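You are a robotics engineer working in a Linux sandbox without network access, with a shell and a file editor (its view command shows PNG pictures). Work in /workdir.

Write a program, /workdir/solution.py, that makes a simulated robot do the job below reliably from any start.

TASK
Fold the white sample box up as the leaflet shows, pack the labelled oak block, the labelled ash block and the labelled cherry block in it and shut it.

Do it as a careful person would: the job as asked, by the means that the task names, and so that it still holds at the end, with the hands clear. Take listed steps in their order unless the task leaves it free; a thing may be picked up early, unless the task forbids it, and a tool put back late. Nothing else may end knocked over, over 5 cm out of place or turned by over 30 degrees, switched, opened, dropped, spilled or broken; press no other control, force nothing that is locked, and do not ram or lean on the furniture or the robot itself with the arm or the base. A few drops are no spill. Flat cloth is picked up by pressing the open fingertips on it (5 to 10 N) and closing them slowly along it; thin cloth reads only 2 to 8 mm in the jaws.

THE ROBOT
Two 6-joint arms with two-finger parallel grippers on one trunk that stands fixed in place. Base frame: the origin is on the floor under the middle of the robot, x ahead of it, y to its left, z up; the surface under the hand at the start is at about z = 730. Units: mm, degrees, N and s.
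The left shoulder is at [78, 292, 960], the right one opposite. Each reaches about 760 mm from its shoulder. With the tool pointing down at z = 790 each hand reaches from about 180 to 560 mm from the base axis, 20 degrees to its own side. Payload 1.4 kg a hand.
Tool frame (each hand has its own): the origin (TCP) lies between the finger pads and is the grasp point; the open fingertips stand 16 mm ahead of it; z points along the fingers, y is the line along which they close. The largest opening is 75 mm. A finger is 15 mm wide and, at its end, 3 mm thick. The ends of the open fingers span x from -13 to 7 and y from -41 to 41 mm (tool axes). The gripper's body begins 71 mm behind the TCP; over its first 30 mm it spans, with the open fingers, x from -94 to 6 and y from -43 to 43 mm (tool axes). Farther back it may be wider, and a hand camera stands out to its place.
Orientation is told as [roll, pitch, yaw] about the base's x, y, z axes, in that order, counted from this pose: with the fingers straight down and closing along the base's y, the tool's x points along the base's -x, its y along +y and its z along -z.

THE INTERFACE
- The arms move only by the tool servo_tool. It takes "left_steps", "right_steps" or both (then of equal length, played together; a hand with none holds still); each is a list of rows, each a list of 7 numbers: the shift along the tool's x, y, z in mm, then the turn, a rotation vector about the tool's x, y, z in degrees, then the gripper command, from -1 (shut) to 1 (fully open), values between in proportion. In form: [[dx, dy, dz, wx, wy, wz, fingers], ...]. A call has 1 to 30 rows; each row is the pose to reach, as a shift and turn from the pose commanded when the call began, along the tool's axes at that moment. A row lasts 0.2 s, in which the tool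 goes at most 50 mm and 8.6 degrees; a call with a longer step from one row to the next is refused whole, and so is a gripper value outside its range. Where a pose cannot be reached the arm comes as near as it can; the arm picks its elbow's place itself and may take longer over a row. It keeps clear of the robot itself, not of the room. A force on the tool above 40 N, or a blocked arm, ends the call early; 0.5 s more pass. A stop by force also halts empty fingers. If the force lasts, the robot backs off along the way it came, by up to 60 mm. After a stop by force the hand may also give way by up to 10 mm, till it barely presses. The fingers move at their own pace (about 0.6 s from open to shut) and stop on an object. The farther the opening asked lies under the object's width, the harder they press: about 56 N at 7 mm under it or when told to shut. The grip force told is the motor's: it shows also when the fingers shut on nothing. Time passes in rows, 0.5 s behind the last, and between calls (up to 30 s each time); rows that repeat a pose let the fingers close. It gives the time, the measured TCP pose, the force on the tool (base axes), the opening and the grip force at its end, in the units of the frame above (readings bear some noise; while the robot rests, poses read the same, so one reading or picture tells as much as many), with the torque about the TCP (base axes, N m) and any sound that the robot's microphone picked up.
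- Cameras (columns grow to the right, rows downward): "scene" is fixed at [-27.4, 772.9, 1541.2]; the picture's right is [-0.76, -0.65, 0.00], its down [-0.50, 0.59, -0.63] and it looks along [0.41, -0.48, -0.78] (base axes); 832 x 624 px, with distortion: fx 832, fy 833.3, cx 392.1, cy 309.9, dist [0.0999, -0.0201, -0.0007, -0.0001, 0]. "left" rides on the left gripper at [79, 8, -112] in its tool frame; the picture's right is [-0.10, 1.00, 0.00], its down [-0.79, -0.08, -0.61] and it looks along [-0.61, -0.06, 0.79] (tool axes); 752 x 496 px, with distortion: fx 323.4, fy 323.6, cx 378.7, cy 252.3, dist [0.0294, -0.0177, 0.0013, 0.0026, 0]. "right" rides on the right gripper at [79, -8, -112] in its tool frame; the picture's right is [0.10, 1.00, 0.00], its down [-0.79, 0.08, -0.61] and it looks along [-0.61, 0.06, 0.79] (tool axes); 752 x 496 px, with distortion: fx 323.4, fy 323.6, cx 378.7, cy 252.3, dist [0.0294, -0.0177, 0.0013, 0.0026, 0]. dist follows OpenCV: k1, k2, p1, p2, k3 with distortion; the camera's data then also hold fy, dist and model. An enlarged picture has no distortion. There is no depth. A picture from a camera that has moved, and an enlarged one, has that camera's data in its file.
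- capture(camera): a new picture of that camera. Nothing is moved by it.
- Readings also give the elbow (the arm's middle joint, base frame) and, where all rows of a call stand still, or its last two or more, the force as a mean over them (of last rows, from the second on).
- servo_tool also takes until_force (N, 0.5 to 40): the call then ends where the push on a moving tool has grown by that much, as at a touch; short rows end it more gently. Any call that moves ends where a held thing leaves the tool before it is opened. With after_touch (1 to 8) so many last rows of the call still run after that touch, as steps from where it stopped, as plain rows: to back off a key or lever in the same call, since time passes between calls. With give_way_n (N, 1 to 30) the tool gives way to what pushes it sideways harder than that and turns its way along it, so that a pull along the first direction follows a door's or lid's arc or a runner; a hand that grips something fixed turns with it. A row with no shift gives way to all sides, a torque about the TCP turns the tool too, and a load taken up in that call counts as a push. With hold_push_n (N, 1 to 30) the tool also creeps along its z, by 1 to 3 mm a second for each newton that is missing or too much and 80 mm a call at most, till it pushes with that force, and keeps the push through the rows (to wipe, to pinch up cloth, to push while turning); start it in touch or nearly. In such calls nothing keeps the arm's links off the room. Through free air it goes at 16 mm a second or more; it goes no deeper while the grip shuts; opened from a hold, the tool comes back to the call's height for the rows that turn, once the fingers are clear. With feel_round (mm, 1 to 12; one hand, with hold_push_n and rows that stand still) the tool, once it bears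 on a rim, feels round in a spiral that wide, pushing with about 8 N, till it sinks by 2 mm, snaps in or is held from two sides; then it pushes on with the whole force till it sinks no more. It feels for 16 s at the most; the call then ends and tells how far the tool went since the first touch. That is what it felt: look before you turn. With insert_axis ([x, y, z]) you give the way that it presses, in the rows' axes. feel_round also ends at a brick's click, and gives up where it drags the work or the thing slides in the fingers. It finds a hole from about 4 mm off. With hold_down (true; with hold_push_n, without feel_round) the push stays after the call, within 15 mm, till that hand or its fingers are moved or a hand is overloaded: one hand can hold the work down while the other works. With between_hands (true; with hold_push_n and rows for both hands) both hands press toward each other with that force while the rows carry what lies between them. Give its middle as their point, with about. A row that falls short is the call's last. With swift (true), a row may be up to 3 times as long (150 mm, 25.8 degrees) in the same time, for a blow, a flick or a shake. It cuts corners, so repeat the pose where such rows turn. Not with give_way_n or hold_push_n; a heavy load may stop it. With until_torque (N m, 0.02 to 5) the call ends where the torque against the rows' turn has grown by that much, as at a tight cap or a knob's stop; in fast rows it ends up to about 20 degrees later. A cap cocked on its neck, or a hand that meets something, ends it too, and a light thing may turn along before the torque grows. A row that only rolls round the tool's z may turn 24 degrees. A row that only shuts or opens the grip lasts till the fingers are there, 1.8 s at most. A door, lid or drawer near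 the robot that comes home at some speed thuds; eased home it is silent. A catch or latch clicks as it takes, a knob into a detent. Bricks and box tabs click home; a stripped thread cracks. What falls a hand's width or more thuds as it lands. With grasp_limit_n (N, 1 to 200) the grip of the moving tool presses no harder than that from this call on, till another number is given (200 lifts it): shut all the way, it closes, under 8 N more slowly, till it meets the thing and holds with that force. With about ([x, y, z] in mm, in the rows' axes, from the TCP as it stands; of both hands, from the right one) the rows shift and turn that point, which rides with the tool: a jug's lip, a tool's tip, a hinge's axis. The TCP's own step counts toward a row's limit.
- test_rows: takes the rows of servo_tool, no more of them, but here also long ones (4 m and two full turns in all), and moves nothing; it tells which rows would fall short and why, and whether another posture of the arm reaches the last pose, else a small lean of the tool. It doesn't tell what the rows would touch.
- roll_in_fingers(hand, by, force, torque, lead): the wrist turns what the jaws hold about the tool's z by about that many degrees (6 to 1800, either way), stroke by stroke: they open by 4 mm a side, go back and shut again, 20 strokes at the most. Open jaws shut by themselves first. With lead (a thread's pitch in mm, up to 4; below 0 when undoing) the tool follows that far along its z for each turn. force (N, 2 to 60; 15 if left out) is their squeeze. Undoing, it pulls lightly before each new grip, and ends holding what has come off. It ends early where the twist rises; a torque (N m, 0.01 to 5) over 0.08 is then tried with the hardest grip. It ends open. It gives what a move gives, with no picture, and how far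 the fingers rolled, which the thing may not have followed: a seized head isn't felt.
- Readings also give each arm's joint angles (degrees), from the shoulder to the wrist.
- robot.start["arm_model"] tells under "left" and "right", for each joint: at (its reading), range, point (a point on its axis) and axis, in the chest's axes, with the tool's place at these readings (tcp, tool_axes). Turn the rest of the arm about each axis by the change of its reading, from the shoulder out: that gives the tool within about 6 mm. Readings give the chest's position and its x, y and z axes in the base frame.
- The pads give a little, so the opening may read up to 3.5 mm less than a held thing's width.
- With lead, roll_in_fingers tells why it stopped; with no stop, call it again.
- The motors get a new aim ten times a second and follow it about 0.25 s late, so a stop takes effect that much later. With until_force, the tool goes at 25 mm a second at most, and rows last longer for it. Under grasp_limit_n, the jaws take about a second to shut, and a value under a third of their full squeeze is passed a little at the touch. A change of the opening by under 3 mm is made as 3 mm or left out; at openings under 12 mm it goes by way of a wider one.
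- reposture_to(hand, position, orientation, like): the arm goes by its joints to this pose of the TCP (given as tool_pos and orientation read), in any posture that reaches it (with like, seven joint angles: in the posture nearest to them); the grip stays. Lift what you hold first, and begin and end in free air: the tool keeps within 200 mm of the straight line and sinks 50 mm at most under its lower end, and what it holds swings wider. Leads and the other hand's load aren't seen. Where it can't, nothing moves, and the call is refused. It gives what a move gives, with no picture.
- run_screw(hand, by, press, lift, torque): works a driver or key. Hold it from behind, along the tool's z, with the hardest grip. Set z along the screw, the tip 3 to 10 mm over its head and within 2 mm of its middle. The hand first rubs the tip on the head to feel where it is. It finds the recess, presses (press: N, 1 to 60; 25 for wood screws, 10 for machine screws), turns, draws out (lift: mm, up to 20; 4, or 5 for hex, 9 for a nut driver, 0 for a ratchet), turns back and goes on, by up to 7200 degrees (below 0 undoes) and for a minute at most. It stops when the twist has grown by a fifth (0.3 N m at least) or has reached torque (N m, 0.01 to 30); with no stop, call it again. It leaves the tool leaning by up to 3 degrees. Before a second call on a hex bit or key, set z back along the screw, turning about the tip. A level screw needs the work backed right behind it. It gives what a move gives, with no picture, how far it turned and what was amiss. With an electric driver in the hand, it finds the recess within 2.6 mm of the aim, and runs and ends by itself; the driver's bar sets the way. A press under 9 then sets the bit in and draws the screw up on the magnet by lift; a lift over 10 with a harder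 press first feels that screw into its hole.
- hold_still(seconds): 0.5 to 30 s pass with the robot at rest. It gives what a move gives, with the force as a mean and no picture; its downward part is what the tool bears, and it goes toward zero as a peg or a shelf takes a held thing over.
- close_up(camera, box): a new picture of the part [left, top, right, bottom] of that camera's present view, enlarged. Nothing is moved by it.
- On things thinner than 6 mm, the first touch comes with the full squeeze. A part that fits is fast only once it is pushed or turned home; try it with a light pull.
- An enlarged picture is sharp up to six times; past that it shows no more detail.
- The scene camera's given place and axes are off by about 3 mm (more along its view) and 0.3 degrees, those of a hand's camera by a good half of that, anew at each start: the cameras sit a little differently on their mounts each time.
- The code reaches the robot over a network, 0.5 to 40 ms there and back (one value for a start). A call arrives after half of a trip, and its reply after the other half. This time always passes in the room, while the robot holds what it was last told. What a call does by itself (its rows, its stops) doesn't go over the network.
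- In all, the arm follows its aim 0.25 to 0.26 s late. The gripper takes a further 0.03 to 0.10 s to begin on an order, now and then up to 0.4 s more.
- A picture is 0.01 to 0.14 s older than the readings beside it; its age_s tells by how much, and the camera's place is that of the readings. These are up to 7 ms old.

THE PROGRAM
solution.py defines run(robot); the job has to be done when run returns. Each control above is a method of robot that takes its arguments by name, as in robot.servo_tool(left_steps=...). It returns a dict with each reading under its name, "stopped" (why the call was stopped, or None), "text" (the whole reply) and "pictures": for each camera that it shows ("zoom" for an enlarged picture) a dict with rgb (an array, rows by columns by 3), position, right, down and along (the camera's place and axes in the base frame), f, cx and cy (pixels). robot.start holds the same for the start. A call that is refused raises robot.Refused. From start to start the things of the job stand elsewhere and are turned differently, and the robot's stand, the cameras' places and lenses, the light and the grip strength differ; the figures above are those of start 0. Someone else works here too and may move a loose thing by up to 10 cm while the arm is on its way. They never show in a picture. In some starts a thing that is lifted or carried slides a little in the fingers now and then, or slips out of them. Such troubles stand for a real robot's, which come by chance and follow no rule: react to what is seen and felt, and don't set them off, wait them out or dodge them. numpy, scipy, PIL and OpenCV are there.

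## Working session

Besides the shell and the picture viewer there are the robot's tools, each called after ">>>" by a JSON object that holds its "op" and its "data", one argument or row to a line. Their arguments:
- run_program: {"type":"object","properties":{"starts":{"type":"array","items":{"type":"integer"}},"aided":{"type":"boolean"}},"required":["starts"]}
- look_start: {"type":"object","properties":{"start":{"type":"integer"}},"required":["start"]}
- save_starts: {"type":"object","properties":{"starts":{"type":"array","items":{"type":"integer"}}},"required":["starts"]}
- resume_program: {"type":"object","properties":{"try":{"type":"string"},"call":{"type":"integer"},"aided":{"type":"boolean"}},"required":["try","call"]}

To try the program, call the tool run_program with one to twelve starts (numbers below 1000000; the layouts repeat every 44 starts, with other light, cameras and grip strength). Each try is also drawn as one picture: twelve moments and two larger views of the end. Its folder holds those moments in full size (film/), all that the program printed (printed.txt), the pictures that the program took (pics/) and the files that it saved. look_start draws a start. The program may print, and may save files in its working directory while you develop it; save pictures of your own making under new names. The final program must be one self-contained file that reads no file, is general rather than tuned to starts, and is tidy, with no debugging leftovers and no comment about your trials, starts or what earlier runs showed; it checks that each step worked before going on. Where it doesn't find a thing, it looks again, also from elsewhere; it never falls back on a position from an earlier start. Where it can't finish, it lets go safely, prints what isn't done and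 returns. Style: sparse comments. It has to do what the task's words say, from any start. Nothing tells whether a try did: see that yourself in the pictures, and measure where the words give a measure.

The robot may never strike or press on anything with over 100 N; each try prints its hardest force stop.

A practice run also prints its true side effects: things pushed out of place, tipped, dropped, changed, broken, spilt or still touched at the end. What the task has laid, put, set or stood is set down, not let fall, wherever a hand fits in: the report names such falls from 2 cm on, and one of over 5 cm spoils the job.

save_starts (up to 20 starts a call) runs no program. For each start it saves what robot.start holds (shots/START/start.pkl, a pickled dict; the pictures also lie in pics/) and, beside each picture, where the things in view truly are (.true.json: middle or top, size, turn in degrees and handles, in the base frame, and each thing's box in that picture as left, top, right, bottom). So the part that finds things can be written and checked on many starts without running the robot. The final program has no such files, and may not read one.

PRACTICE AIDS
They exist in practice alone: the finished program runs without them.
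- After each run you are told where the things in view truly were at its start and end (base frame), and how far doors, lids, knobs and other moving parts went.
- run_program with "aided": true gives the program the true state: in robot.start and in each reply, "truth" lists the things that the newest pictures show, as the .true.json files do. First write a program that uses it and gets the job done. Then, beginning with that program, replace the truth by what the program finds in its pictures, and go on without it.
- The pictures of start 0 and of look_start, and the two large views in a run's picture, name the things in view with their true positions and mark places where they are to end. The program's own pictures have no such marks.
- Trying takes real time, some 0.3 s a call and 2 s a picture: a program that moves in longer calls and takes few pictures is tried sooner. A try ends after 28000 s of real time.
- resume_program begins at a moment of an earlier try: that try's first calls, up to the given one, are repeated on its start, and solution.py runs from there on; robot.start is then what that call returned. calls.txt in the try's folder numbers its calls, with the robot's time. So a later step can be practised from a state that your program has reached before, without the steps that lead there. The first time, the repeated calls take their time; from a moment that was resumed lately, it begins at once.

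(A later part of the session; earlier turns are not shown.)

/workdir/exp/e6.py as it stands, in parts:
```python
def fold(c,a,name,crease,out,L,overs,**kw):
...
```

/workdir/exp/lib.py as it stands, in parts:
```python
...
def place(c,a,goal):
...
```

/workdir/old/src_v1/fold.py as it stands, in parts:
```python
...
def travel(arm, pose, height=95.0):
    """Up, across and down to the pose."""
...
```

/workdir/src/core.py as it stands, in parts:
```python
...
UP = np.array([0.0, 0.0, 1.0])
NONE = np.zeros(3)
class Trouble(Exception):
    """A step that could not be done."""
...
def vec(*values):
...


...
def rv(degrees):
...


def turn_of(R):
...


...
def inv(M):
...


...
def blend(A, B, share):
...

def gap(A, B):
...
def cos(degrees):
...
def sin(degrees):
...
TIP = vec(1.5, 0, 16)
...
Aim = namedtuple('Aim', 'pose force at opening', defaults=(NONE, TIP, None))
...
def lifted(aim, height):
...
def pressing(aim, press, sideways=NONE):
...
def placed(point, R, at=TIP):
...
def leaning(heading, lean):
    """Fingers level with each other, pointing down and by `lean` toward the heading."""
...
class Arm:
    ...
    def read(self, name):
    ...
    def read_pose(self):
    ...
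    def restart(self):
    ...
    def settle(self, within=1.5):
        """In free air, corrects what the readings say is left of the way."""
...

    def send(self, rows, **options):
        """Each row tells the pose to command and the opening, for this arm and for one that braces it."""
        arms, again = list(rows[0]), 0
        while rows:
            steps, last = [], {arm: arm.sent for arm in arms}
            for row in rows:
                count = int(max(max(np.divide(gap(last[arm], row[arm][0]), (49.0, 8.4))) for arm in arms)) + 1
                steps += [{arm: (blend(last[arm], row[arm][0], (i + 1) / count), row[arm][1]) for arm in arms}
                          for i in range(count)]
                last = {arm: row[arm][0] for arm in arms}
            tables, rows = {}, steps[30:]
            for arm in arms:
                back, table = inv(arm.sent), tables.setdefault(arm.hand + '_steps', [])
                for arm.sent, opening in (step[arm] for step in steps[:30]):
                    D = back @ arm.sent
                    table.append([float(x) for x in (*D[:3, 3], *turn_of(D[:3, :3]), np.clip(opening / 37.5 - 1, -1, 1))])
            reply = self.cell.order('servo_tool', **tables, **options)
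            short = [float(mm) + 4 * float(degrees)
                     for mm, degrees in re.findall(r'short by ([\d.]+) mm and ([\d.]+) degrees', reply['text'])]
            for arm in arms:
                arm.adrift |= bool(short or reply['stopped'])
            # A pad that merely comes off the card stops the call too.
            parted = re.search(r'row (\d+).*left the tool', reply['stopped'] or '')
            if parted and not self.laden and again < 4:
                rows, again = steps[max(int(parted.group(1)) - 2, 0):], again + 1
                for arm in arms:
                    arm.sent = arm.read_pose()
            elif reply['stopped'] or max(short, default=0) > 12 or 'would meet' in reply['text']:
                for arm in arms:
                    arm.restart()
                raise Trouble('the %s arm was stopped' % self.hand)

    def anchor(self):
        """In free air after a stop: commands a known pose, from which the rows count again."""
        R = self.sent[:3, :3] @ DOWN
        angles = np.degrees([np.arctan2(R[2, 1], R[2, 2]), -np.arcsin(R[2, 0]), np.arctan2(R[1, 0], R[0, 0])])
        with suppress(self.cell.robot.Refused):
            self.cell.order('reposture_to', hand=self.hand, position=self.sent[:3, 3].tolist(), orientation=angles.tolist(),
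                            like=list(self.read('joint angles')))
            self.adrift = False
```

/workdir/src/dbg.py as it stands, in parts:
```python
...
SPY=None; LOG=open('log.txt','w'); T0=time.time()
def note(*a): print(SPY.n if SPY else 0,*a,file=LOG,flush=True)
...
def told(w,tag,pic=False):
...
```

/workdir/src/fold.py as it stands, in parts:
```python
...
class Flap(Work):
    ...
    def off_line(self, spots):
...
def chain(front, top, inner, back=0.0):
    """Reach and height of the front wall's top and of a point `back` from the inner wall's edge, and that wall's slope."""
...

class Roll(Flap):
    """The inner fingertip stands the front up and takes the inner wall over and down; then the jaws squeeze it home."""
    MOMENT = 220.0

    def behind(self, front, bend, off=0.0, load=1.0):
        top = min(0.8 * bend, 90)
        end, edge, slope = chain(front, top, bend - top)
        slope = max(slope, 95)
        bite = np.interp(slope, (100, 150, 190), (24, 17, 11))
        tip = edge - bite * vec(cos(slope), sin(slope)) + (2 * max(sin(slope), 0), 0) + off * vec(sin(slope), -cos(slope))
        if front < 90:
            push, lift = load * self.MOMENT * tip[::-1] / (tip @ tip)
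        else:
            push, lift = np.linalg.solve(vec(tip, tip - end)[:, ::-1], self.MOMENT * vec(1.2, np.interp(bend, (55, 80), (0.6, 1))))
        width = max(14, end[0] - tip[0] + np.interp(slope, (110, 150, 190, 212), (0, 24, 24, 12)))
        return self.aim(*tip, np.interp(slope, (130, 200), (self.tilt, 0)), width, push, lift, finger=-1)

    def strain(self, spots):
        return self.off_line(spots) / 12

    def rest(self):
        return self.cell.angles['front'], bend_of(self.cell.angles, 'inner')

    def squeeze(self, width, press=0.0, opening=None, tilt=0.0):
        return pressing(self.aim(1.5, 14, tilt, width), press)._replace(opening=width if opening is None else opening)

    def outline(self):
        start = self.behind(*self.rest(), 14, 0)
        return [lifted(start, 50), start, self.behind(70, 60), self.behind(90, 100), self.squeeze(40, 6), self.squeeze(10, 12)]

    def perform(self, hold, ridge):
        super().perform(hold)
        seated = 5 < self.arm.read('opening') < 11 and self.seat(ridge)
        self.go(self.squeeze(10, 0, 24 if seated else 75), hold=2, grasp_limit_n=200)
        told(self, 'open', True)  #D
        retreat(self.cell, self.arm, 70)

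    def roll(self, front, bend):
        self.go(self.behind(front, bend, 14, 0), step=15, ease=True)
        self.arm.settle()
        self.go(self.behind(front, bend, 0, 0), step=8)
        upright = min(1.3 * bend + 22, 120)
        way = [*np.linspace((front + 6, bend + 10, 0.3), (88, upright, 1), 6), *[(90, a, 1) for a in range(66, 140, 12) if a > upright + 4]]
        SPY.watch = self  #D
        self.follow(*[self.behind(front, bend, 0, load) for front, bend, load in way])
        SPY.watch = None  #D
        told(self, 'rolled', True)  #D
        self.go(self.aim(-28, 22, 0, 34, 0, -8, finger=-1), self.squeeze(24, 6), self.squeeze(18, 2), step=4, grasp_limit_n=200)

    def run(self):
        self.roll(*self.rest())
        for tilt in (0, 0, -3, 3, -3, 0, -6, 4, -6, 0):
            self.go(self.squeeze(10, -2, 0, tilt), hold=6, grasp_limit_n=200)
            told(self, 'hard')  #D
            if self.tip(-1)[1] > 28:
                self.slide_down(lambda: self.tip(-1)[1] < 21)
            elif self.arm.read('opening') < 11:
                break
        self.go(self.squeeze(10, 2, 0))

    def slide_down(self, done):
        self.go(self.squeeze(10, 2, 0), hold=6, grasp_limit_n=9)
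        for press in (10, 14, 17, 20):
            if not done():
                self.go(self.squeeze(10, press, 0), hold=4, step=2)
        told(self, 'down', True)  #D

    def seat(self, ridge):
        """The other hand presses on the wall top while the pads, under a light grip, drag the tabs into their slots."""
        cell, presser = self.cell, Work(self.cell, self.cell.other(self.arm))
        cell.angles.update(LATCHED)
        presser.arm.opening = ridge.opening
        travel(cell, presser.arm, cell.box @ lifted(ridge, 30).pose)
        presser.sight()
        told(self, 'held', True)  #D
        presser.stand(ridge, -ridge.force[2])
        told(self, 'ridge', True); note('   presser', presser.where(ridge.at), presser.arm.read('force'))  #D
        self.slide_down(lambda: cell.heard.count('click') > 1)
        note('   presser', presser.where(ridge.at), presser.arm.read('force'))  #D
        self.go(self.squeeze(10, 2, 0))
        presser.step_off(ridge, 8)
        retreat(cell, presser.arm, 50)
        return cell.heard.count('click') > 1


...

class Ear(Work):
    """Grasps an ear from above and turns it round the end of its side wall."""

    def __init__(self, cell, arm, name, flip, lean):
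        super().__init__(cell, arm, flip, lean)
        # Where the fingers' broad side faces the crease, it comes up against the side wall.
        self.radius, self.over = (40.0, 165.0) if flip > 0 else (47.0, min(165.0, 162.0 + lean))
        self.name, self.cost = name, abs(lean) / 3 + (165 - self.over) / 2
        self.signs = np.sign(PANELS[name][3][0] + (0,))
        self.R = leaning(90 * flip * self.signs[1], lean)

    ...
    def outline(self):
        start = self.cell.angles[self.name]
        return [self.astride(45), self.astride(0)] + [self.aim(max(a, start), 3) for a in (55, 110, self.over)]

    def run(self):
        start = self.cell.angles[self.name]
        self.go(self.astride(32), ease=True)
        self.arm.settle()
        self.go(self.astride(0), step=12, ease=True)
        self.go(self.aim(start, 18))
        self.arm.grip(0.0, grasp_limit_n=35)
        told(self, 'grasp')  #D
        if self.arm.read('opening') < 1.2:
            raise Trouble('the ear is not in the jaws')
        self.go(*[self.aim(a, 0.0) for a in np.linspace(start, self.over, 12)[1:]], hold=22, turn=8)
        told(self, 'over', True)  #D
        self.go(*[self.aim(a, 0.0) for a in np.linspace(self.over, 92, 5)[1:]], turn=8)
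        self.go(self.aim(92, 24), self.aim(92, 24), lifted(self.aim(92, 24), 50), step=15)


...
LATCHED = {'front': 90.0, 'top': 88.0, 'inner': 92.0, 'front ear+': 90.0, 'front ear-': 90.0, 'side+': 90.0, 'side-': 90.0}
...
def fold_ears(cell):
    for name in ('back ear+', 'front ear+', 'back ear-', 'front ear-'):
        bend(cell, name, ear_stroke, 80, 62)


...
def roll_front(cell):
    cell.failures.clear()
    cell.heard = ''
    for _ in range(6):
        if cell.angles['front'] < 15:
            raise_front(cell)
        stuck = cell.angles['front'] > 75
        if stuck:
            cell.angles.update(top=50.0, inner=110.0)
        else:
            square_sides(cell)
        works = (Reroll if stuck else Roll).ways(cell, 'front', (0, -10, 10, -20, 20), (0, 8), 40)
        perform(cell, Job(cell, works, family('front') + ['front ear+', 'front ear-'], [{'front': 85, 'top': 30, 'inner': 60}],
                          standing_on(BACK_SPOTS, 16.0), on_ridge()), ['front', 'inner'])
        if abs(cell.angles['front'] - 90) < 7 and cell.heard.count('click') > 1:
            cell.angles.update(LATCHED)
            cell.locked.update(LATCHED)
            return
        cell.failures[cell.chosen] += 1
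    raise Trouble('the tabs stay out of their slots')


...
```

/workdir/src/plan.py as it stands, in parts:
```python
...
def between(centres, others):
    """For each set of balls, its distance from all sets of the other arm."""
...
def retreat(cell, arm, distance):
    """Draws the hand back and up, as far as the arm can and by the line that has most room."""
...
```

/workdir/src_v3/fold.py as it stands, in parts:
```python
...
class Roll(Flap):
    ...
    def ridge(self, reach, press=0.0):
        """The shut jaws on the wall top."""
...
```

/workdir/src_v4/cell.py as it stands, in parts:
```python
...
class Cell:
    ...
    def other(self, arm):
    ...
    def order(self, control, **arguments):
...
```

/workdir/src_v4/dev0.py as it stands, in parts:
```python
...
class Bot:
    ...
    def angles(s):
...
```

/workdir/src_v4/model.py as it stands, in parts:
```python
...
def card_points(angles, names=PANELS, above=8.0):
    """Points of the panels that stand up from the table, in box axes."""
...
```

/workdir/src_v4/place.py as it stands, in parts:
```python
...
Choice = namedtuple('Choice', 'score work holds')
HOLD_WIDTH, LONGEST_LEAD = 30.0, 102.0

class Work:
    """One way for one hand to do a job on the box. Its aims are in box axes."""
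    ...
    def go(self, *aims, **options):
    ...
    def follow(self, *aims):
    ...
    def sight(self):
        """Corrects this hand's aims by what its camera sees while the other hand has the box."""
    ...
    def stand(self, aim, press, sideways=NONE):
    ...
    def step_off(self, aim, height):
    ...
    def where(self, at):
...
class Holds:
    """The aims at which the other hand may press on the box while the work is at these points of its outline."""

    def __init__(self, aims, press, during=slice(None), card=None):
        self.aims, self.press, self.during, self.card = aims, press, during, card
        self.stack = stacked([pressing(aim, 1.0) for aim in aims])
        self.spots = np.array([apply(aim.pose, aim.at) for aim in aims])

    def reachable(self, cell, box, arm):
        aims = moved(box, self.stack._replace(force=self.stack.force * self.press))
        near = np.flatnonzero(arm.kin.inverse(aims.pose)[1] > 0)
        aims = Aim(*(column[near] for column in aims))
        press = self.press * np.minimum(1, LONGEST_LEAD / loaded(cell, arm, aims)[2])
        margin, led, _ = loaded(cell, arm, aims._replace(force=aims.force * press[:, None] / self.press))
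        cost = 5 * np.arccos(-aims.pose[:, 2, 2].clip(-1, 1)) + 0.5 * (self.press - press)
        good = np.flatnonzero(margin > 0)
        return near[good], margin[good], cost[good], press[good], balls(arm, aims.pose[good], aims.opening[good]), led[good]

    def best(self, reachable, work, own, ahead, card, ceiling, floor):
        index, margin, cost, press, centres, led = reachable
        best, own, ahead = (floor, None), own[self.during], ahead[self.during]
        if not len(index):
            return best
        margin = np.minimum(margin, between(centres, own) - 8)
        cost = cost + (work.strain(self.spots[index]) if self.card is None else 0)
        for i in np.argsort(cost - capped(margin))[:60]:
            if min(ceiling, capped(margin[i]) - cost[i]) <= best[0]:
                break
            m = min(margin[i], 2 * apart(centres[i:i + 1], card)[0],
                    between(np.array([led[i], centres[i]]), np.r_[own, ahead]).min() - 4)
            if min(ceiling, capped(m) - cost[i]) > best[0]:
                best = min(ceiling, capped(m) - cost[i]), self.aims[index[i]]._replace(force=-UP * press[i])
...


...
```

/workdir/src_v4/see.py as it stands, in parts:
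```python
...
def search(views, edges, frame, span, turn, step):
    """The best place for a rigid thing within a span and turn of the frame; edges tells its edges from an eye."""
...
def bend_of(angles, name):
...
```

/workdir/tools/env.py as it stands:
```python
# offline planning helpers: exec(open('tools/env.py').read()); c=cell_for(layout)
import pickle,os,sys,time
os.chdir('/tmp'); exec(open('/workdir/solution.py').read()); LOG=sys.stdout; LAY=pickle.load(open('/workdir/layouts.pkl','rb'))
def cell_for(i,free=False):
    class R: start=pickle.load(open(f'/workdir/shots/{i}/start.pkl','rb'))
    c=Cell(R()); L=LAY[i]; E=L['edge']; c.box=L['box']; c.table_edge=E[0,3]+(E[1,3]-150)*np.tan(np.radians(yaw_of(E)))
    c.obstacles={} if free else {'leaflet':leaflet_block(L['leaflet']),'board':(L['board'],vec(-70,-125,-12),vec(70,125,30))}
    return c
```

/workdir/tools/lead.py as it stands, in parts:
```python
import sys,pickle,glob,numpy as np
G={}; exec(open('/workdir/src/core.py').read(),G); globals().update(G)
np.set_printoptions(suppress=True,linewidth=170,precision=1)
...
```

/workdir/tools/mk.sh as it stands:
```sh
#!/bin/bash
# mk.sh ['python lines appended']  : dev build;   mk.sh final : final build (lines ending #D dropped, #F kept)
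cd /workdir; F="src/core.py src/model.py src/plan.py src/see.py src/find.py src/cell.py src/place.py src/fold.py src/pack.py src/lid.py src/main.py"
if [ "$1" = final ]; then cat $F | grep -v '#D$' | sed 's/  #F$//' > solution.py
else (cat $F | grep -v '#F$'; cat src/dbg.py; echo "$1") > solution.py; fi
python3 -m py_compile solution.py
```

```bash
cd /workdir; python3 tools/brief.py 085_start8 200 640 | cut -c1-260; grep -n "up g\|grasp g" runs/085_start8/log.txt | tail -10 | head -3
```

```text
!! stopped in row 20 (left hand): the held thing left the to !! stopped in row 9 (left hand): the held thing left the too over 2.2 22.4 p66 side-=108; > side-~60 
222 Tilt side- L [-35,-1,15] s8 at [353 227 31] wall 2.2 51; over 2.2 50.8 fe-=-11 side-=141 be-=-11; > side-~83 fe-~-0 be-~-1 
243 == folding the ears in t434 cpu28 wall482 
243 Ear be+ L [-1,0] s26 at [351 225 32] grasp 2.2 50.5; over 2.2 30.9 side+=90 be+=160; > be+~92 side+~82 
274 carry left side+ (0, -1, 0) 28 1 wall 2.2 50.8; > side+~82 side-~82 
293 carry left side- (0, 1, 0) 28 1 wall 2.2 51.5; > side+~82 side-~82 
311 Ear fe+ L [-1,-12] s14 at [405 275 -9] grasp 2.2 31.5; over 3 31.1 fe+=136 side+=90; > fe+~78 side+~82 
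341 carry left side+ (0, -1, 0) 27 1 wall 2.2 50.8; > side+~83 side-~83 
361 Ear fe+ L [-1,-12] s12 at [353 277 -0] grasp 2.2 51.1; over 2.6 32.3 front=2 top=2 fe+=145 side+=85; > fe+~86 side+~82 
392 Ear be- L [1,0] s11 at [353 277 -0] grasp 2.2 30.8; over 2.2 31.3 front=-2 side-=89 be-=165; > be-~92 side-~84 
424 carry left side+ (0, 1, 0) 27 1 wall 2.2 51.2; > side+~82 side-~83 
444 Ear fe- L [1,24] s7 at [396 252 0] grasp 2.2 31.3; over 2.2 31.9 fe-=162 side-=89; > fe-~93 side-~84 
474 == raising the front wall t841 cpu64 wall932 
474 carry left side+ (0, 1, 0) 28 1 wall 2.2 51.3; > side+~83 side-~84 
494 carry left side+ (0, 1, 0) 28 1 wall 2.2 51.4; > side+~82 side-~83 
514 carry left side+ (0, 1, 0) 28 1 wall 2.2 51.3; > side+~82 side-~84 
532 carry left side+ (0, 1, 0) 28 1 wall 2.2 50.8; > side+~82 side-~83 
550 carry left side+ (0, 1, 0) 28 1 wall 2.2 50.7; > side+~82 side-~83 
569 FrontPinch inner L [-15,1,0,0] s-4 at [367 227 -18] shut 53.6 12.4; slid 45.9 0.1; top 43.3 10.2 p163 inner=33 top=4 fe+=94; > inner~12 
593 Raise front R [0,-1,0,14] s8 at [367 225 -18] edge 31.1 2.7; up 30.7 1.9 p171 inner=37 front=20 top=14; grasp 0 36.5 p172 inner=47 front=5 top=3; TROUBLE the front wall is not in the jaws p173 > front~4 inner~47 
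629 Raise front R [15,-1,-10,14] s9 at [362 229 -16]
188:649    up g 30.3 0.8 [35.3 62.8] [ 6.  70.6] p181 inner=78 front=20 top=11
189:652    grasp g 0.0 35.1 [-2.5 69.8] [-2.5 69.8] p182 inner=47 front=5 top=4
204:703    up g 30.3 0.6 [35.4 61. ] [ 6.1 68.8] p196 inner=76 front=20 top=10 side+=83
```

```bash
cd /workdir; python3 tools/pics.py 085_start8 171 172 173 181
```

```text
(no output)
```

View /workdir/view/a.png

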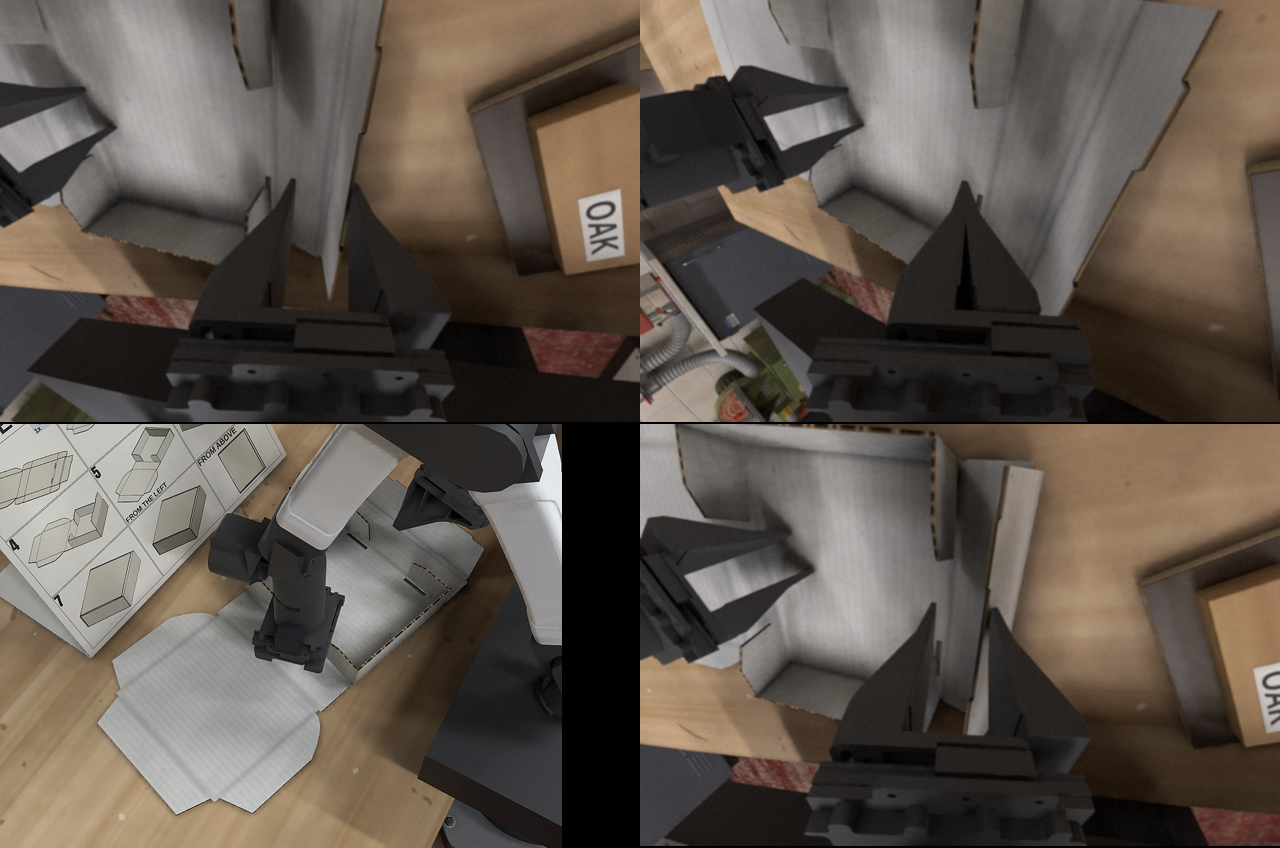

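```bash
cd /workdir; sed -n '/593 DO Raise/,/755 DO Raise/p' runs/085_start8/log.txt | grep -v "glance\|-- ck\|searched" | cut -c1-200 | head -40; python3 tools/tips.py 085_start8 603 616 right; grep -h "DO Raise" runs/085_start*/log.txt | cut -c1-130
```

```text
593 DO Raise front right [0.0, -1.0, 0.0, 14.0] score 8 hold [ 0. 65.] [ 0.  0. -1.] -14.0 at [367. 225. -18.]
602    touch left -2.4 1.4
610    touch right 3.0 -6.0
611    edge g 31.1 2.7 [94.9  0.8] [64.7  8.2] 
613    up g 30.7 1.9 [61.9 60.1] [32. 67.] p171 inner=37 front=20 top=14
616    grasp g 0.0 36.5 [ 6.3 62. ] [ 6.3 62. ] p172 inner=47 front=5 top=3
616 TROUBLE the front wall is not in the jaws
617    peek p173 
629 check p176 t1122 sup 490 0.87 err [10.2 -8.  -1.4] front~4.7+-0.8 inner~47.3+-6.8 | side-=75 be-=96 be+=90 box(352, 237, -15, 0) 
629 DO Raise front right [15.0, -1.0, -10.0, 14.0] score 9 hold [25. 50.] [ 0.1 -0.2 -1. ] -14.0 at [362. 229. -16.]
638    touch left 0.5 1.9
647    edge g 30.3 0.9 [55.1 37.4] [26.3 47. ] 
649    up g 30.3 0.8 [35.3 62.8] [ 6.  70.6] p181 inner=78 front=20 top=11
652    grasp g 0.0 35.1 [-2.5 69.8] [-2.5 69.8] p182 inner=47 front=5 top=4
652 TROUBLE the front wall is not in the jaws
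653    peek p183 
662 check p186 t1163 sup 523 0.89 err [11.7 -8.5 -1.1] front~4.3+-0.8 inner~48.5+-6.6 | side-=71 side+=81 box(357, 235, -16, 0) BAD be+:84/90
662   carry left side+ (0, -1, 0) 28 1.0
671    wall g 2.2 50.7 
683 check p191 t1211 sup 468 0.90 err [11.9 -6.6 -1. ] side+~83.1+-0.5 side-~71.4+-0.5 | be+=83 box(310, 209, 19, 0) 
683 DO Raise front right [-15.0, 1.0, 10.0, 14.0] score 18 hold [ 0. 65.] [ 0.  -0.6 -0.8] -14.0 at [322. 202.  18.]
692    touch left -1.9 -0.1
701    edge g 30.0 0.8 [56.8 31.4] [28.1 40.1] 
703    up g 30.3 0.6 [35.4 61. ] [ 6.1 68.8] p196 inner=76 front=20 top=10 side+=83
706    grasp g 0.0 37.2 [ 8.7 57.1] [ 8.7 57.1] p197 inner=47 front=5 top=4
706 TROUBLE the front wall is not in the jaws
707    peek p198 
719 check p201 t1255 sup 549 0.88 err [11.2 -6.9 -1.5] front~3.2+-0.7 inner~50.7+-6.3 | side-=69 side+=79 box(310, 207, 19, 0) 
719 DO Raise front right [-15.0, 1.0, 10.0, 14.0] score 15 hold [ 0. 65.] [ 0.  0. -1.] -14.0 at [321. 200.  17.]
729    touch left 1.4 1.3
737    edge g 30.0 1.1 [56.2 32.2] [27.5 41.1] 
739    up g 30.3 1.1 [36.1 59.9] [ 6.8 67.6] p206 inner=76 front=21 top=10
742    grasp g 0.0 38.1 [ 9.4 56.4] [ 9.4 56.4] p207 inner=47 front=6 top=4
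742 TROUBLE the front wall is not in the jaws
743    peek p208 
755 check p211 t1302 sup 580 0.91 err [11.3 -6.3 -1.6] front~4.5+-0.9 inner~50.8+-6.5 |  
755 DO Raise front right [-15.0, 1.0, 10.0, 14.0] score 9 hold [ 0. 65.] [ 0.  0. -1.] -14.0 at [321. 201.  17.]
603 g 30.3 is [77.3 45.2] [106.6  37.6] aim [79.2 47.6] u0 tilt 15/14 F [0. 0.] read [ 4.5 -1.4]
607 g 30.3 is [79.6  2.7] [109.   -4.8] aim [79.4  6.6] u-2 tilt 14/14 F [0. 0.] read [-1.6  3.1]
608 g 30.3 is [76.7  6.6] [106.   -0.8] aim [79.4  6.6] u-1 tilt 14/14 F [0. 0.] read [ 0.5 -2.5]
609 g 30.3 is [79.5  5.4] [108.9  -1.9] aim [79.4  6.6] u-3 tilt 14/14 F [0. 0.] read [ 3.  -1.2]
610 g 30.3 is [81.3  0.4] [110.8  -6.7] aim [79.4 -2.3] u-4 tilt 14/14 F [ 0. -6.] read [-4.6 14.5]
611 g 31.1 is [66.7  2.2] [96.9 -5.3] aim [68.   1.2] u-3 tilt 14/14 F [ 5.5 -3. ] read [-13.3   4.3]
612 g 30.7 is [33.9 61. ] [63.8 54. ] aim [28.6 65.8] u-2 tilt 13/14 F [3.2 0. ] read [-9.8  2.1]
614 g 13.3 is [12.4 53.5] [23.7 46.5] aim [27.4 37.6] u1 tilt 31/28 F [2.8 2.9] read [-2.7  4.1]
615 g 0.0 is [ 8.3 55.9] [ 8.3 55.9] aim [33.3 34.4] u2 tilt 34/28 F [2.8 2.9] read [-2.8  3. ]
595 DO Raise front right [15.0, 1.0, 10.0, 14.0] score 17 hold [ 0. 65.] [ 0.  -0.6 -0.8] -14.0 at [371. 176.  -9.]
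529 DO Raise front right [0.0, 1.0, 0.0, 14.0] score 24 hold [ 0. 65.] [ 0.4 -0.1 -0.9] -14.0 at [457.  69. -27.]
746 DO Raise front right [0.0, 1.0, 0.0, 14.0] score 20 hold [ 0. 65.] [-0.4 -0.4 -0.8] -14.0 at [324. 101.  28.]
527 DO Raise front right [-15.0, 1.0, 0.0, 14.0] score 7 hold [-25.  65.] [ 0.  0. -1.] -14.0 at [406.  29.   9.]
485 DO Raise front right [-15.0, 1.0, 10.0, 14.0] score 20 hold [ 0. 65.] [ 0.  0. -1.] -14.0 at [323. 180.  28.]
448 DO Raise front right [-15.0, 1.0, 10.0, 14.0] score 4 hold [ 0. 65.] [ 0.  0. -1.] -14.0 at [396. 177.   9.]
707 DO Raise front right [0.0, 1.0, 0.0, 14.0] score 24 hold [ 0. 65.] [-0.3 -0.3 -0.9] -14.0 at [379.  51.  19.]
470 DO Raise front right [-15.0, 1.0, 0.0, 14.0] score 5 hold [-25.  65.] [ 0.  0. -1.] -14.0 at [370.  49.  18.]
413 DO Raise front right [0.0, 1.0, 10.0, 14.0] score 24 hold [ 0. 65.] [ 0.  -0.4 -0.9] -14.0 at [387.  25.   9.]
480 DO Raise front right [15.0, 1.0, 0.0, 14.0] score 20 hold [ 0. 65.] [-0.1 -0.2 -1. ] -14.0 at [323. 123.   9.]
593 DO Raise front right [0.0, -1.0, 0.0, 14.0] score 8 hold [ 0. 65.] [ 0.  0. -1.] -14.0 at [367. 225. -18.]
629 DO Raise front right [15.0, -1.0, -10.0, 14.0] score 9 hold [25. 50.] [ 0.1 -0.2 -1. ] -14.0 at [362. 229. -16.]
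683 DO Raise front right [-15.0, 1.0, 10.0, 14.0] score 18 hold [ 0. 65.] [ 0.  -0.6 -0.8] -14.0 at [322. 202.  18.]
719 DO Raise front right [-15.0, 1.0, 10.0, 14.0] score 15 hold [ 0. 65.] [ 0.  0. -1.] -14.0 at [321. 200.  17.]
755 DO Raise front right [-15.0, 1.0, 10.0, 14.0] score 9 hold [ 0. 65.] [ 0.  0. -1.] -14.0 at [321. 201.  17.]
809 DO Raise front right [15.0, 1.0, 0.0, 14.0] score 8 hold [ 0. 65.] [ 0.  0. -1.] -14.0 at [336. 204. -18.]
509 DO Raise front right [15.0, 1.0, 0.0, 14.0] score 13 hold [ 0. 65.] [ 0.  0. -1.] -14.0 at [370.  25.   9.]
```

```bash
cd /workdir
python3 - <<'E'
p='/workdir/src/fold.py'; s=open(p).read()
a=s.index("class Roll(Flap):"); b=s.index("class Ear(Work):")
new='''class Roll(Flap):
    """The inner fingertip stands the front up and takes the inner wall over and down; then the jaws squeeze it home."""
    MOMENT, SNUG = 220.0, 9.6

    def behind(self, front, bend, off=0.0, load=1.0):
        top = min(0.75 * bend, 50)
        end, edge, slope = chain(front, top, bend - top)
        slope = max(slope, 95)
        tip = edge - np.interp(slope, (100, 150), (24, 20)) * vec(cos(slope), sin(slope)) + (2 * max(sin(slope), 0) + off, 0)
        push, lift = load * self.MOMENT * tip[::-1] / (tip @ tip)
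        width = max(14, end[0] - tip[0] + np.interp(slope, (105, 140), (0, 24)))
        return self.aim(*tip, self.tilt, width, push, lift, finger=-1)

    def wiping(self, height, extra=0.0):
        """From the inner fingertip's height on down; the outer finger keeps it from slipping off the inner wall."""
        width = np.interp(height, (20, 30, 40, 50, 56, 62), (18, 23, 28, 34, 44, 52))
        return self.aim(max(1.5 - width, -30), max(height - 8, 12), np.interp(height, (28, 50), (0, self.tilt)), width,
                        np.interp(height, (20, 35), (0, 2.2)), -np.interp(height, (20, 35, 58, 66), (6, 9, 6, 3)) - extra, finger=-1)

    def strain(self, spots):
        return self.off_line(spots) / 12

    def rest(self):
        return self.cell.angles['front'], bend_of(self.cell.angles, 'inner')

    def squeeze(self, width, press=0.0, opening=None, tilt=0.0, height=14.0):
        return pressing(self.aim(1.5, height, tilt, width), press)._replace(opening=width if opening is None else opening)

    def outline(self):
        start = self.behind(*self.rest(), 14, 0)
        return [lifted(start, 50), start, self.behind(70, 60), self.wiping(58), self.wiping(35, 4), self.squeeze(10, 9)]

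    def perform(self, hold, ridge):
        super().perform(hold)
        seated = 7 < self.arm.read('opening') < 11 and self.seat(ridge)
        self.go(self.squeeze(10, 0, 24 if seated else 75), hold=2)
        told(self, 'open', True)  #D
        retreat(self.cell, self.arm, 70)

    def roll(self, front, bend):
        self.go(self.behind(front, bend, 14, 0), step=15, ease=True)
        self.arm.settle()
        self.go(self.behind(front, bend, 0, 0), step=8, grasp_limit_n=200)
        SPY.watch = self  #D
        self.follow(*[self.behind(front, bend, 0, load)
                      for front, bend, load in np.linspace((front + 6, bend + 10, 0.3), (89, min(bend + 30, 120), 1), 6)])
        SPY.watch = None  #D
        extra = 0.0
        for _ in range(14):
            height = self.tip(-1)[1]
            if height < 19:
                break
            self.go(self.wiping(height, extra), step=4)
            told(self, 'wipe %d' % extra, True)  #D
            extra = min(extra + 3, 12) if self.tip(-1)[1] > height - 3 else extra / 2

    def run(self):
        self.roll(*self.rest())
        self.clamp()

    def clamp(self):
        """The tabs wedge on the base unless the hand eases upward as it squeezes."""
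        for tilt in (0, 0, -3, 3, -3, 0, -6, 4, -6, 0):
            self.go(self.squeeze(10, -2, 0, tilt), hold=6, grasp_limit_n=200)
            told(self, 'hard', True)  #D
            if self.tip(-1)[1] > 26:
                self.go(self.squeeze(10, 2, 0), hold=6, grasp_limit_n=9)
                for press in (10, 14, 17, 20):
                    if self.tip(-1)[1] > 20:
                        self.go(self.squeeze(10, press, 0), hold=4, step=2)
                told(self, 'down', True)  #D
            elif self.arm.read('opening') < 11:
                break
        self.go(self.squeeze(10, 0, 0), grasp_limit_n=200)

    def latched(self):
        return self.cell.heard.count('click') > 1

    def seat(self, ridge):
        """The other hand presses on the wall top, while the jaws hold the tabs over their slots and stroke them down."""
        cell, presser = self.cell, Work(self.cell, self.cell.other(self.arm))
        cell.angles.update(LATCHED)
        presser.arm.opening = ridge.opening
        travel(cell, presser.arm, cell.box @ lifted(ridge, 28).pose)
        presser.sight()
        for width in self.SNUG + vec(0, 0.7, -0.5, 1.4):
            self.go(self.squeeze(width, -3, height=17), hold=4)
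            told(self, 'held', True)  #D
            presser.stand(ridge, -ridge.force[2])
            told(self, 'ridge', True); note('   presser', presser.where(ridge.at), presser.arm.read('force'))  #D
            for aim in (self.squeeze(width, 8, height=8), self.squeeze(14)):
                if not self.latched():
                    self.go(aim, hold=10, step=2)
                    told(self, 'stroked', True)  #D
            presser.step_off(ridge, 8)
            if self.latched():
                break
            self.clamp()
        retreat(cell, presser.arm, 50)
        return self.latched()


class Reroll(Roll):
    """For an inner wall that has stuck half way home."""

    def outline(self):
        return [lifted(self.astride(), 55), self.astride(), self.squeeze(40, 6), self.squeeze(10, 9)]

    def astride(self):
        return self.aim(14, 14, 0, 66)

    def roll(self, front, bend):
        self.go(self.astride(), step=15, ease=True)
        self.go(self.squeeze(40), self.squeeze(24, 4), self.squeeze(18, 2), step=4, grasp_limit_n=200)


def on_ridge():
    """Shut jaws whose ends lie across the wall top."""
    aims = [Aim(placed((u, -82.5, 52), rv((0, tilt, 0)) @ leaning(heading, lean)), NONE, TIP, 0.0)
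            for u in (-72, -50, 50, 72) for heading in (-115, -90, -65, 65, 90, 115)
            for lean in (-10, 0, 10) for tilt in range(-45, 46, 15)]
    return Holds(aims, 28.0, slice(-1, None), card_points(LATCHED, ['back']), 116.0)


'''
s=s[:a]+new+s[b:]
s=s.replace("(0, -10, 10, -20, 20), (0, 8), 40)","(0, -10, 10, -20, 20), (12,), 40)")
s=s.replace("""        self.radius, self.over = (40.0, 165.0) if flip > 0 else (47.0, min(165.0, 162.0 + lean))
        self.name, self.cost = name, abs(lean) / 3 + (165 - self.over) / 2
""","""        over = EARS[name][0]
        self.radius, self.over = (40.0, over) if flip > 0 else (47.0, min(over, 162.0 + lean))
        self.name, self.cost = name, abs(lean) / 3 + (over - self.over) / 2
""")
s=s.replace("""class Ear(Work):
""","""# name: how far the ear is turned, and where it should come to rest. The front wall is to find its ears in its way,
# or it pushes them under the inner wall; the back wall is to find them out of its way.
EARS = {'back ear+': (165.0, 80), 'front ear+': (132.0, 60), 'back ear-': (165.0, 80), 'front ear-': (132.0, 60)}


class Ear(Work):
""")
s=s.replace("""    for name in ('back ear+', 'front ear+', 'back ear-', 'front ear-'):
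        bend(cell, name, ear_stroke, 80, 62)""","""    for name, (_, goal) in EARS.items():
        bend(cell, name, ear_stroke, goal, goal - 12)""")
s=s.replace("""np.linspace(self.over, 92, 5)[1:]], turn=8)
        self.go(self.aim(92, 24), self.aim(92, 24), lifted(self.aim(92, 24), 50), step=15)""","""np.linspace(self.over, rest, 5)[1:]], turn=8)
        self.go(self.aim(rest, 24), self.aim(rest, 24), lifted(self.aim(rest, 24), 50), step=15)""")
s=s.replace("""        start = self.cell.angles[self.name]
        self.go(self.astride(32), ease=True)""","""        start, rest = self.cell.angles[self.name], 0.56 * self.over
        self.go(self.astride(32), ease=True)""")
open(p,'w').write(s)
p='/workdir/src/place.py'; s=open(p).read()
s=s.replace("HOLD_WIDTH, LONGEST_LEAD = 30.0, 102.0","HOLD_WIDTH = 30.0")
s=s.replace("""during=slice(None), card=None):
        self.aims, self.press, self.during, self.card = aims, press, during, card""","""during=slice(None), card=None, lead=102.0):
        self.aims, self.press, self.during, self.card, self.lead = aims, press, during, card, lead""")
s=s.replace("np.minimum(1, LONGEST_LEAD / loaded","np.minimum(1, self.lead / loaded")
s=s.replace("+ 0.5 * (self.press - press)","+ self.press / 30 * (self.press - press)")
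s=s.replace("between(np.array([led[i], centres[i]]), np.r_[own, ahead])","between(np.array([led[i], centres[i], centres[i] + 28 * UP]), np.r_[own, ahead])")
open(p,'w').write(s)
E
tools/mk.sh 'RESUME=("085_start5",455); LIMIT=480'
```

```text
(no output)
```

>>> {"op": "resume_program", "data": {
  "try": "085_start5",
  "call": 455,
  "aided": true
}}

```text
start 5: the program ran to its end; ended at 896 s after 76 calls; force stops 1, the hardest at 40 N; side effects: none; picture: runs/087_start5/film.png
truly, at the start (base frame, mm): white sample box middle [422.0, 60.0, 731.0], turned 0.0 degrees; labelled oak block middle [519.0, -283.0, 751.0], turned -100.0 degrees; white sample box inside top [422.0, 61.0, 733.0], turned 0.0 degrees; labelled ash block middle [597.0, -298.0, 751.0], turned -100.0 degrees; labelled cherry block middle [676.0, -312.0, 751.0], turned -100.0 degrees; white sample box left side middle [301.0, 59.0, 731.0], turned to 0.0 degrees (shut 90.0, open 0.0); white sample box left front ear middle [302.0, -54.0, 731.0], turned to -0.0 degrees (shut 90.0, open 0.0); white sample box left back ear middle [300.0, 169.0, 731.0], turned to 0.0 degrees (shut 90.0, open 0.0); white sample box front wall middle [423.0, -51.0, 731.0], turned to -0.0 degrees (shut 90.0, open 0.0); white sample box wall top middle [423.0, -79.0, 731.0], turned to -0.0 degrees (shut 90.0, open 0.0); white sample box back wall middle [421.0, 170.0, 731.0], turned to -0.0 degrees (shut 90.0, open 0.0); white sample box inner wall middle [423.0, -105.0, 731.0], turned to -0.0 degrees (shut 90.0, open 0.0); white sample box left lid wing middle [309.0, 278.0, 731.0], turned to 0.0 degrees (shut 90.0, open 0.0); white sample box right side middle [542.0, 61.0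, 731.0], turned to 0.0 degrees (shut 90.0, open 0.0); white sample box lid middle [420.0, 276.0, 731.0], turned to 0.0 degrees (shut 90.0, open 0.0); white sample box right front ear middle [543.0, -52.0, 731.0], turned to -0.0 degrees (shut 90.0, open 0.0)
truly, at the end (base frame, mm): white sample box middle [377.0, 68.0, 732.0], turned 17.0 degrees; labelled oak block middle [519.0, -283.0, 751.0], turned -100.0 degrees; white sample box inside top [376.0, 69.0, 733.0], turned 17.0 degrees; labelled ash block middle [597.0, -298.0, 751.0], turned -100.0 degrees; labelled cherry block middle [676.0, -312.0, 751.0], turned -100.0 degrees; white sample box left back ear middle [280.0, 130.0, 759.0], turned to 77.4 degrees (shut 90.0, open 0.0); white sample box left front ear middle [334.0, -34.0, 760.0], turned to 88.5 degrees (shut 90.0, open 0.0); white sample box left side middle [281.0, 38.0, 755.0], turned to 81.6 degrees (shut 90.0, open 0.0); white sample box inner wall middle [405.0, -22.0, 786.0], turned to 63.0 degrees (shut 90.0, open 0.0); white sample box wall top middle [411.0, -43.0, 773.0], turned to 39.6 degrees (shut 90.0, open 0.0); white sample box front wall middle [407.0, -29.0, 751.0], turned to 52.5 degrees (shut 90.0, open 0.0); white sample box left lid wing middle [206.0, 244.0, 732.0], turned to 0.3 degrees (shut 90.0, open 0.0); white sample box back wall middle [344.0, 173.0, 731.0], turned to -0.0 degrees (shut 90.0, open 0.0); white sample box right back ear middle [420.0, 177.0, 758.0], turned to 71.4 degrees (shut 90.0, open 0.0); white sample box lid middle [312.0, 274.0, 731.0], turned to 0.0 degrees (shut 90.0, open 0.0); white sample box right front ear middle [469.0, 8.0, 758.0], turned to 88.0 degrees (shut 90.0, open 0.0)
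truly, parts that move: white sample box left side turns from 90 (shut) to 0 (open) degrees: 0 at the start, 0 to 88.2 on the way, 81.6 at the end; white sample box left front ear turns from 90 (shut) to 0 (open) degrees: -0 at the start, -0 to 101.1 on the way, 88.5 at the end; white sample box left back ear turns from 90 (shut) to 0 (open) degrees: 0 at the start, 0 to 92.8 on the way, 77.4 at the end; white sample box front wall turns from 90 (shut) to 0 (open) degrees: -0 at the start, -0 to 91.8 on the way, 52.5 at the end; white sample box wall top turns from 90 (shut) to 0 (open) degrees: -0 at the start, -0 to 74.6 on the way, 39.6 at the end; white sample box back wall turns from 90 (shut) to 0 (open) degrees: -0 at the start, -0 to 1.1 on the way, -0 at the end; white sample box inner wall turns from 90 (shut) to 0 (open) degrees: -0 at the start, -0 to 108.4 on the way, 63 at the end; white sample box left lid wing turns from 90 (shut) to 0 (open) degrees: 0 at the start, 0 to 0.3 on the way, 0.3 at the end
[{'front': 85, 'top': 30, 'inner': 60}],
    ~~~~~~~^^^^^^^^^^^^^^^^^^^^^^^^^^^^^^^^^^^^^^^^^^^^^^^^^^^^^^^^^^^^^^^^^^^^^^^^^^^^^^^^^^^^^^^^^^^^^^^^^^^^^^^^^^^^^^^^
                      standing_on(BACK_SPOTS, 16.0), on_ridge()), ['front', 'inner'])
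                      ^^^^^^^^^^^^^^^^^^^^^^^^^^^^^^^^^^^^^^^^^^^^^^^^^^^^^^^^^^^^^^^
  File "solution.py", line 1604, in perform
    checkpoint(cell)  #D
    ~~~~~~~~~~^^^^^^
  File "solution.py", line 2623, in checkpoint
    if LIMIT and SPY.n>LIMIT: raise KeyError('limit')
                              ^^^^^^^^^^^^^^^^^^^^^^^
KeyError: 'limit'
```

```bash
cd /workdir; cut -c1-190 runs/087_start5/log.txt | sed -n '/DO Roll/,/-- ck/p'
```

```text
473 DO Roll front right [-40.0, 1.0, 20.0, 12.0] score 18 hold [ 0. 65.] [ 0.  -0.7 -0.7] -16.0 hold [ 72.  -82.5] [-0.3 -0.2 -0.9] -25.0 at [374.  75.  18.]
478   glance p7 [-3.1 -0.8  0.3] sup 78 0.75
480    touch left -1.0 -0.9
484   glance p9 [ 0.1 -0.8 -0.2] sup 133 0.84
488    step [-0.2  0.8  0.4] g 13.9 0.0 [44.6 62.6] [31.1 65.5] p10 front=54
490    step [-0.3  0.8  0.6] g 13.9 0.1 [34.5 67.4] [20.9 70.4] p11 front=63
492    step [-0.4  1.1  0.3] g 18.9 0.1 [27.8 68.2] [ 9.4 72.2] p12 front=71 top=26
494    step [-0.6  1.3 -0. ] g 33.8 0.1 [29.  66.8] [-4.  74.1] p13 front=80 top=28
496    step [-0.6  1.6 -0.8] g 45.0 0.0 [27.2 62.7] [-16.8  72.5] p14 front=88 inner=15 top=31
498    step [-0.6  1.7 -1.9] g 49.6 0.1 [23.4 56.5] [-25.1  67. ] p15 fe+=98 front=91 inner=19 top=39 fe-=96
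500    wipe 0 g 52.4 0.0 [20.8 49.7] [-30.4  60.6] p16 fe+=106 inner=24 top=49 fe-=101
502    wipe 0 g 49.3 0.0 [17.7 47.1] [-30.5  57.4] p17 inner=30
504    wipe 0 g 46.2 0.0 [14.1 44.9] [-31.   54.9] p18 fe+=103 inner=34 top=52
506    wipe 3 g 42.2 0.0 [10.5 43.9] [-30.7  52.9] p19 inner=36 top=54
508    wipe 6 g 39.1 0.0 [ 7.1 42.7] [-31.1  51.1] p20 inner=38 side-=84
510    wipe 9 g 36.0 0.1 [ 4.6 41.8] [-30.6  49.5] p21 inner=44
512    wipe 12 g 32.9 0.0 [ 3.1 39.7] [-29.1  46.4] p22 fe+=100 inner=58 top=48 fe-=99
514    wipe 6 g 33.2 1.1 [-0.3 17.4] [-33.   22.9] p23 side+=88 fe+=92 inner=69 top=72 fe-=92 side-=88
515   !! stopped in row 5 (right hand): the held thing left the tool; the commanded  
516   !! stopped in row 4 (left hand): the force on the tool passed its limit at 40  
516 TROUBLE the right arm was stopped
517    peek p24 fe+=90 front=89 inner=100 top=67 fe-=90 box(378, 71, 18, 0)
531 check p27 t896 sup 703 0.92 err [-1.3  1.8  0.5] front~50.9+-0.8 inner~103.3+-5.2 | fe+=88 be+=71 front=52 inner=63 top=40 be-=77 side-=82 box(377, 68, 17, 0) 
531 -- ck
```

```bash
cd /workdir; python3 - <<'E'
import pickle,numpy as np
np.set_printoptions(suppress=True,precision=1,linewidth=200)
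L=pickle.load(open('runs/087_start5/log.pkl','rb'))
for d in L:
    if 509<=d['n']<=519 and 'servo' in d['kind']:
        print(d['n'],d['time'],d['left_tool_pos'],d['left_force'],d['arms']['left']['sent'][:3,3],d['arms']['left']['force'],'|',d['right_tool_pos'],d['right_force'],d['right_opening'],d['stopped'])
E
```

```text
509 868.1 [347.3, 138.2, 747.9] [-3.3, 2.2, 22.1] [298.9 166.2 709.8] [  0.   0. -16.] | [361.5, -13.8, 791.7] [-1.1, -5.0, 19.8] 36.0 None
511 869.0 [347.3, 138.2, 747.9] [-3.4, 2.7, 23.0] [298.9 166.2 709.8] [  0.   0. -16.] | [360.5, -13.3, 789.4] [-0.6, -5.5, 23.5] 32.9 None
513 870.4 [347.2, 138.1, 748.0] [-4.0, 3.3, 23.3] [298.9 166.2 709.8] [  0.   0. -16.] | [351.7, -11.8, 766.8] [2.4, 1.2, 6.6] 33.2 None
515 872.1 [351.5, 133.4, 753.3] [0.0, 0.8, 0.5] [295.5 169.8 708.3] [  0.   0. -16.] | [353.2, -15.5, 758.8] [-0.2, -0.5, 0.8] 20.1 stopped in row 5 (right hand): the held thing left the tool; the commanded pose is now the measured one
516 873.9 [352.4, 133.2, 753.2] [-0.6, 0.4, 0.7] [295.5 169.8 708.3] [  0.   0. -16.] | [349.6, -16.8, 752.3] [-0.3, 0.0, -0.1] 20.1 stopped in row 4 (left hand): the force on the tool passed its limit at 40 N (the readings are from after the stop); the commanded pose is now the measured one
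518 875.4 [351.0, 135.2, 751.5] [-0.1, 1.1, -1.7] [355.6 131.9 757. ] [0. 0. 0.] | [349.7, -16.4, 752.6] [4.6, 4.0, -0.3] 20.8 None
519 881.1 [352.6, 135.0, 752.5] [0.3, 0.0, 1.3] [355.6 131.9 757. ] [0. 0. 0.] | [348.7, -17.2, 752.5] [0.7, -0.1, 0.4] 18.9 None
```

```bash
cd /workdir; python3 - <<'E'
p='/workdir/src/core.py'; s=open(p).read()
old=s[s.index("    def send(self"):s.index("    def anchor(")]
new='''    def send(self, rows, **options):
        """Each row tells the pose to command and the opening, for this arm and for one that braces it."""
        arms, again, stride = list(rows[0]), 0, 49.0
        while rows:
            steps, last = [], {arm: arm.sent for arm in arms}
            for row in rows:
                count = int(max(max(np.divide(gap(last[arm], row[arm][0]), (stride, 8.4))) for arm in arms)) + 1
                steps += [{arm: (blend(last[arm], row[arm][0], (i + 1) / count), row[arm][1]) for arm in arms}
                          for i in range(count)]
                last = {arm: row[arm][0] for arm in arms}
            tables, rows = {}, steps[30:]
            for arm in arms:
                back, table = inv(arm.sent), tables.setdefault(arm.hand + '_steps', [])
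                for arm.sent, opening in (step[arm] for step in steps[:30]):
                    D = back @ arm.sent
                    table.append([float(x) for x in (*D[:3, 3], *turn_of(D[:3, :3]), np.clip(opening / 37.5 - 1, -1, 1))])
            reply = self.cell.order('servo_tool', **tables, **options)
            short = [float(mm) + 4 * float(degrees)
                     for mm, degrees in re.findall(r'short by ([\\d.]+) mm and ([\\d.]+) degrees', reply['text'])]
            for arm in arms:
                arm.adrift |= bool(short or reply['stopped'])
            # A pad that merely comes off the card stops the call too; the push is then built up again gently.
            parted = re.search(r'row (\\d+).*left the tool', reply['stopped'] or '')
            if parted and not self.laden and again < 4:
                rows, again, stride = steps[max(int(parted.group(1)) - 2, 0):], again + 1, 10.0
                for arm in arms:
                    arm.sent = arm.read_pose()
            elif reply['stopped'] or max(short, default=0) > 12 or 'would meet' in reply['text']:
                for arm in arms:
                    arm.restart()
                raise Trouble('the %s arm was stopped' % self.hand)

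'''
s=s.replace(old,new); open(p,'w').write(s)
E
tools/mk.sh 'RESUME=("085_start5",455); LIMIT=480'
```

```text
(no output)
```

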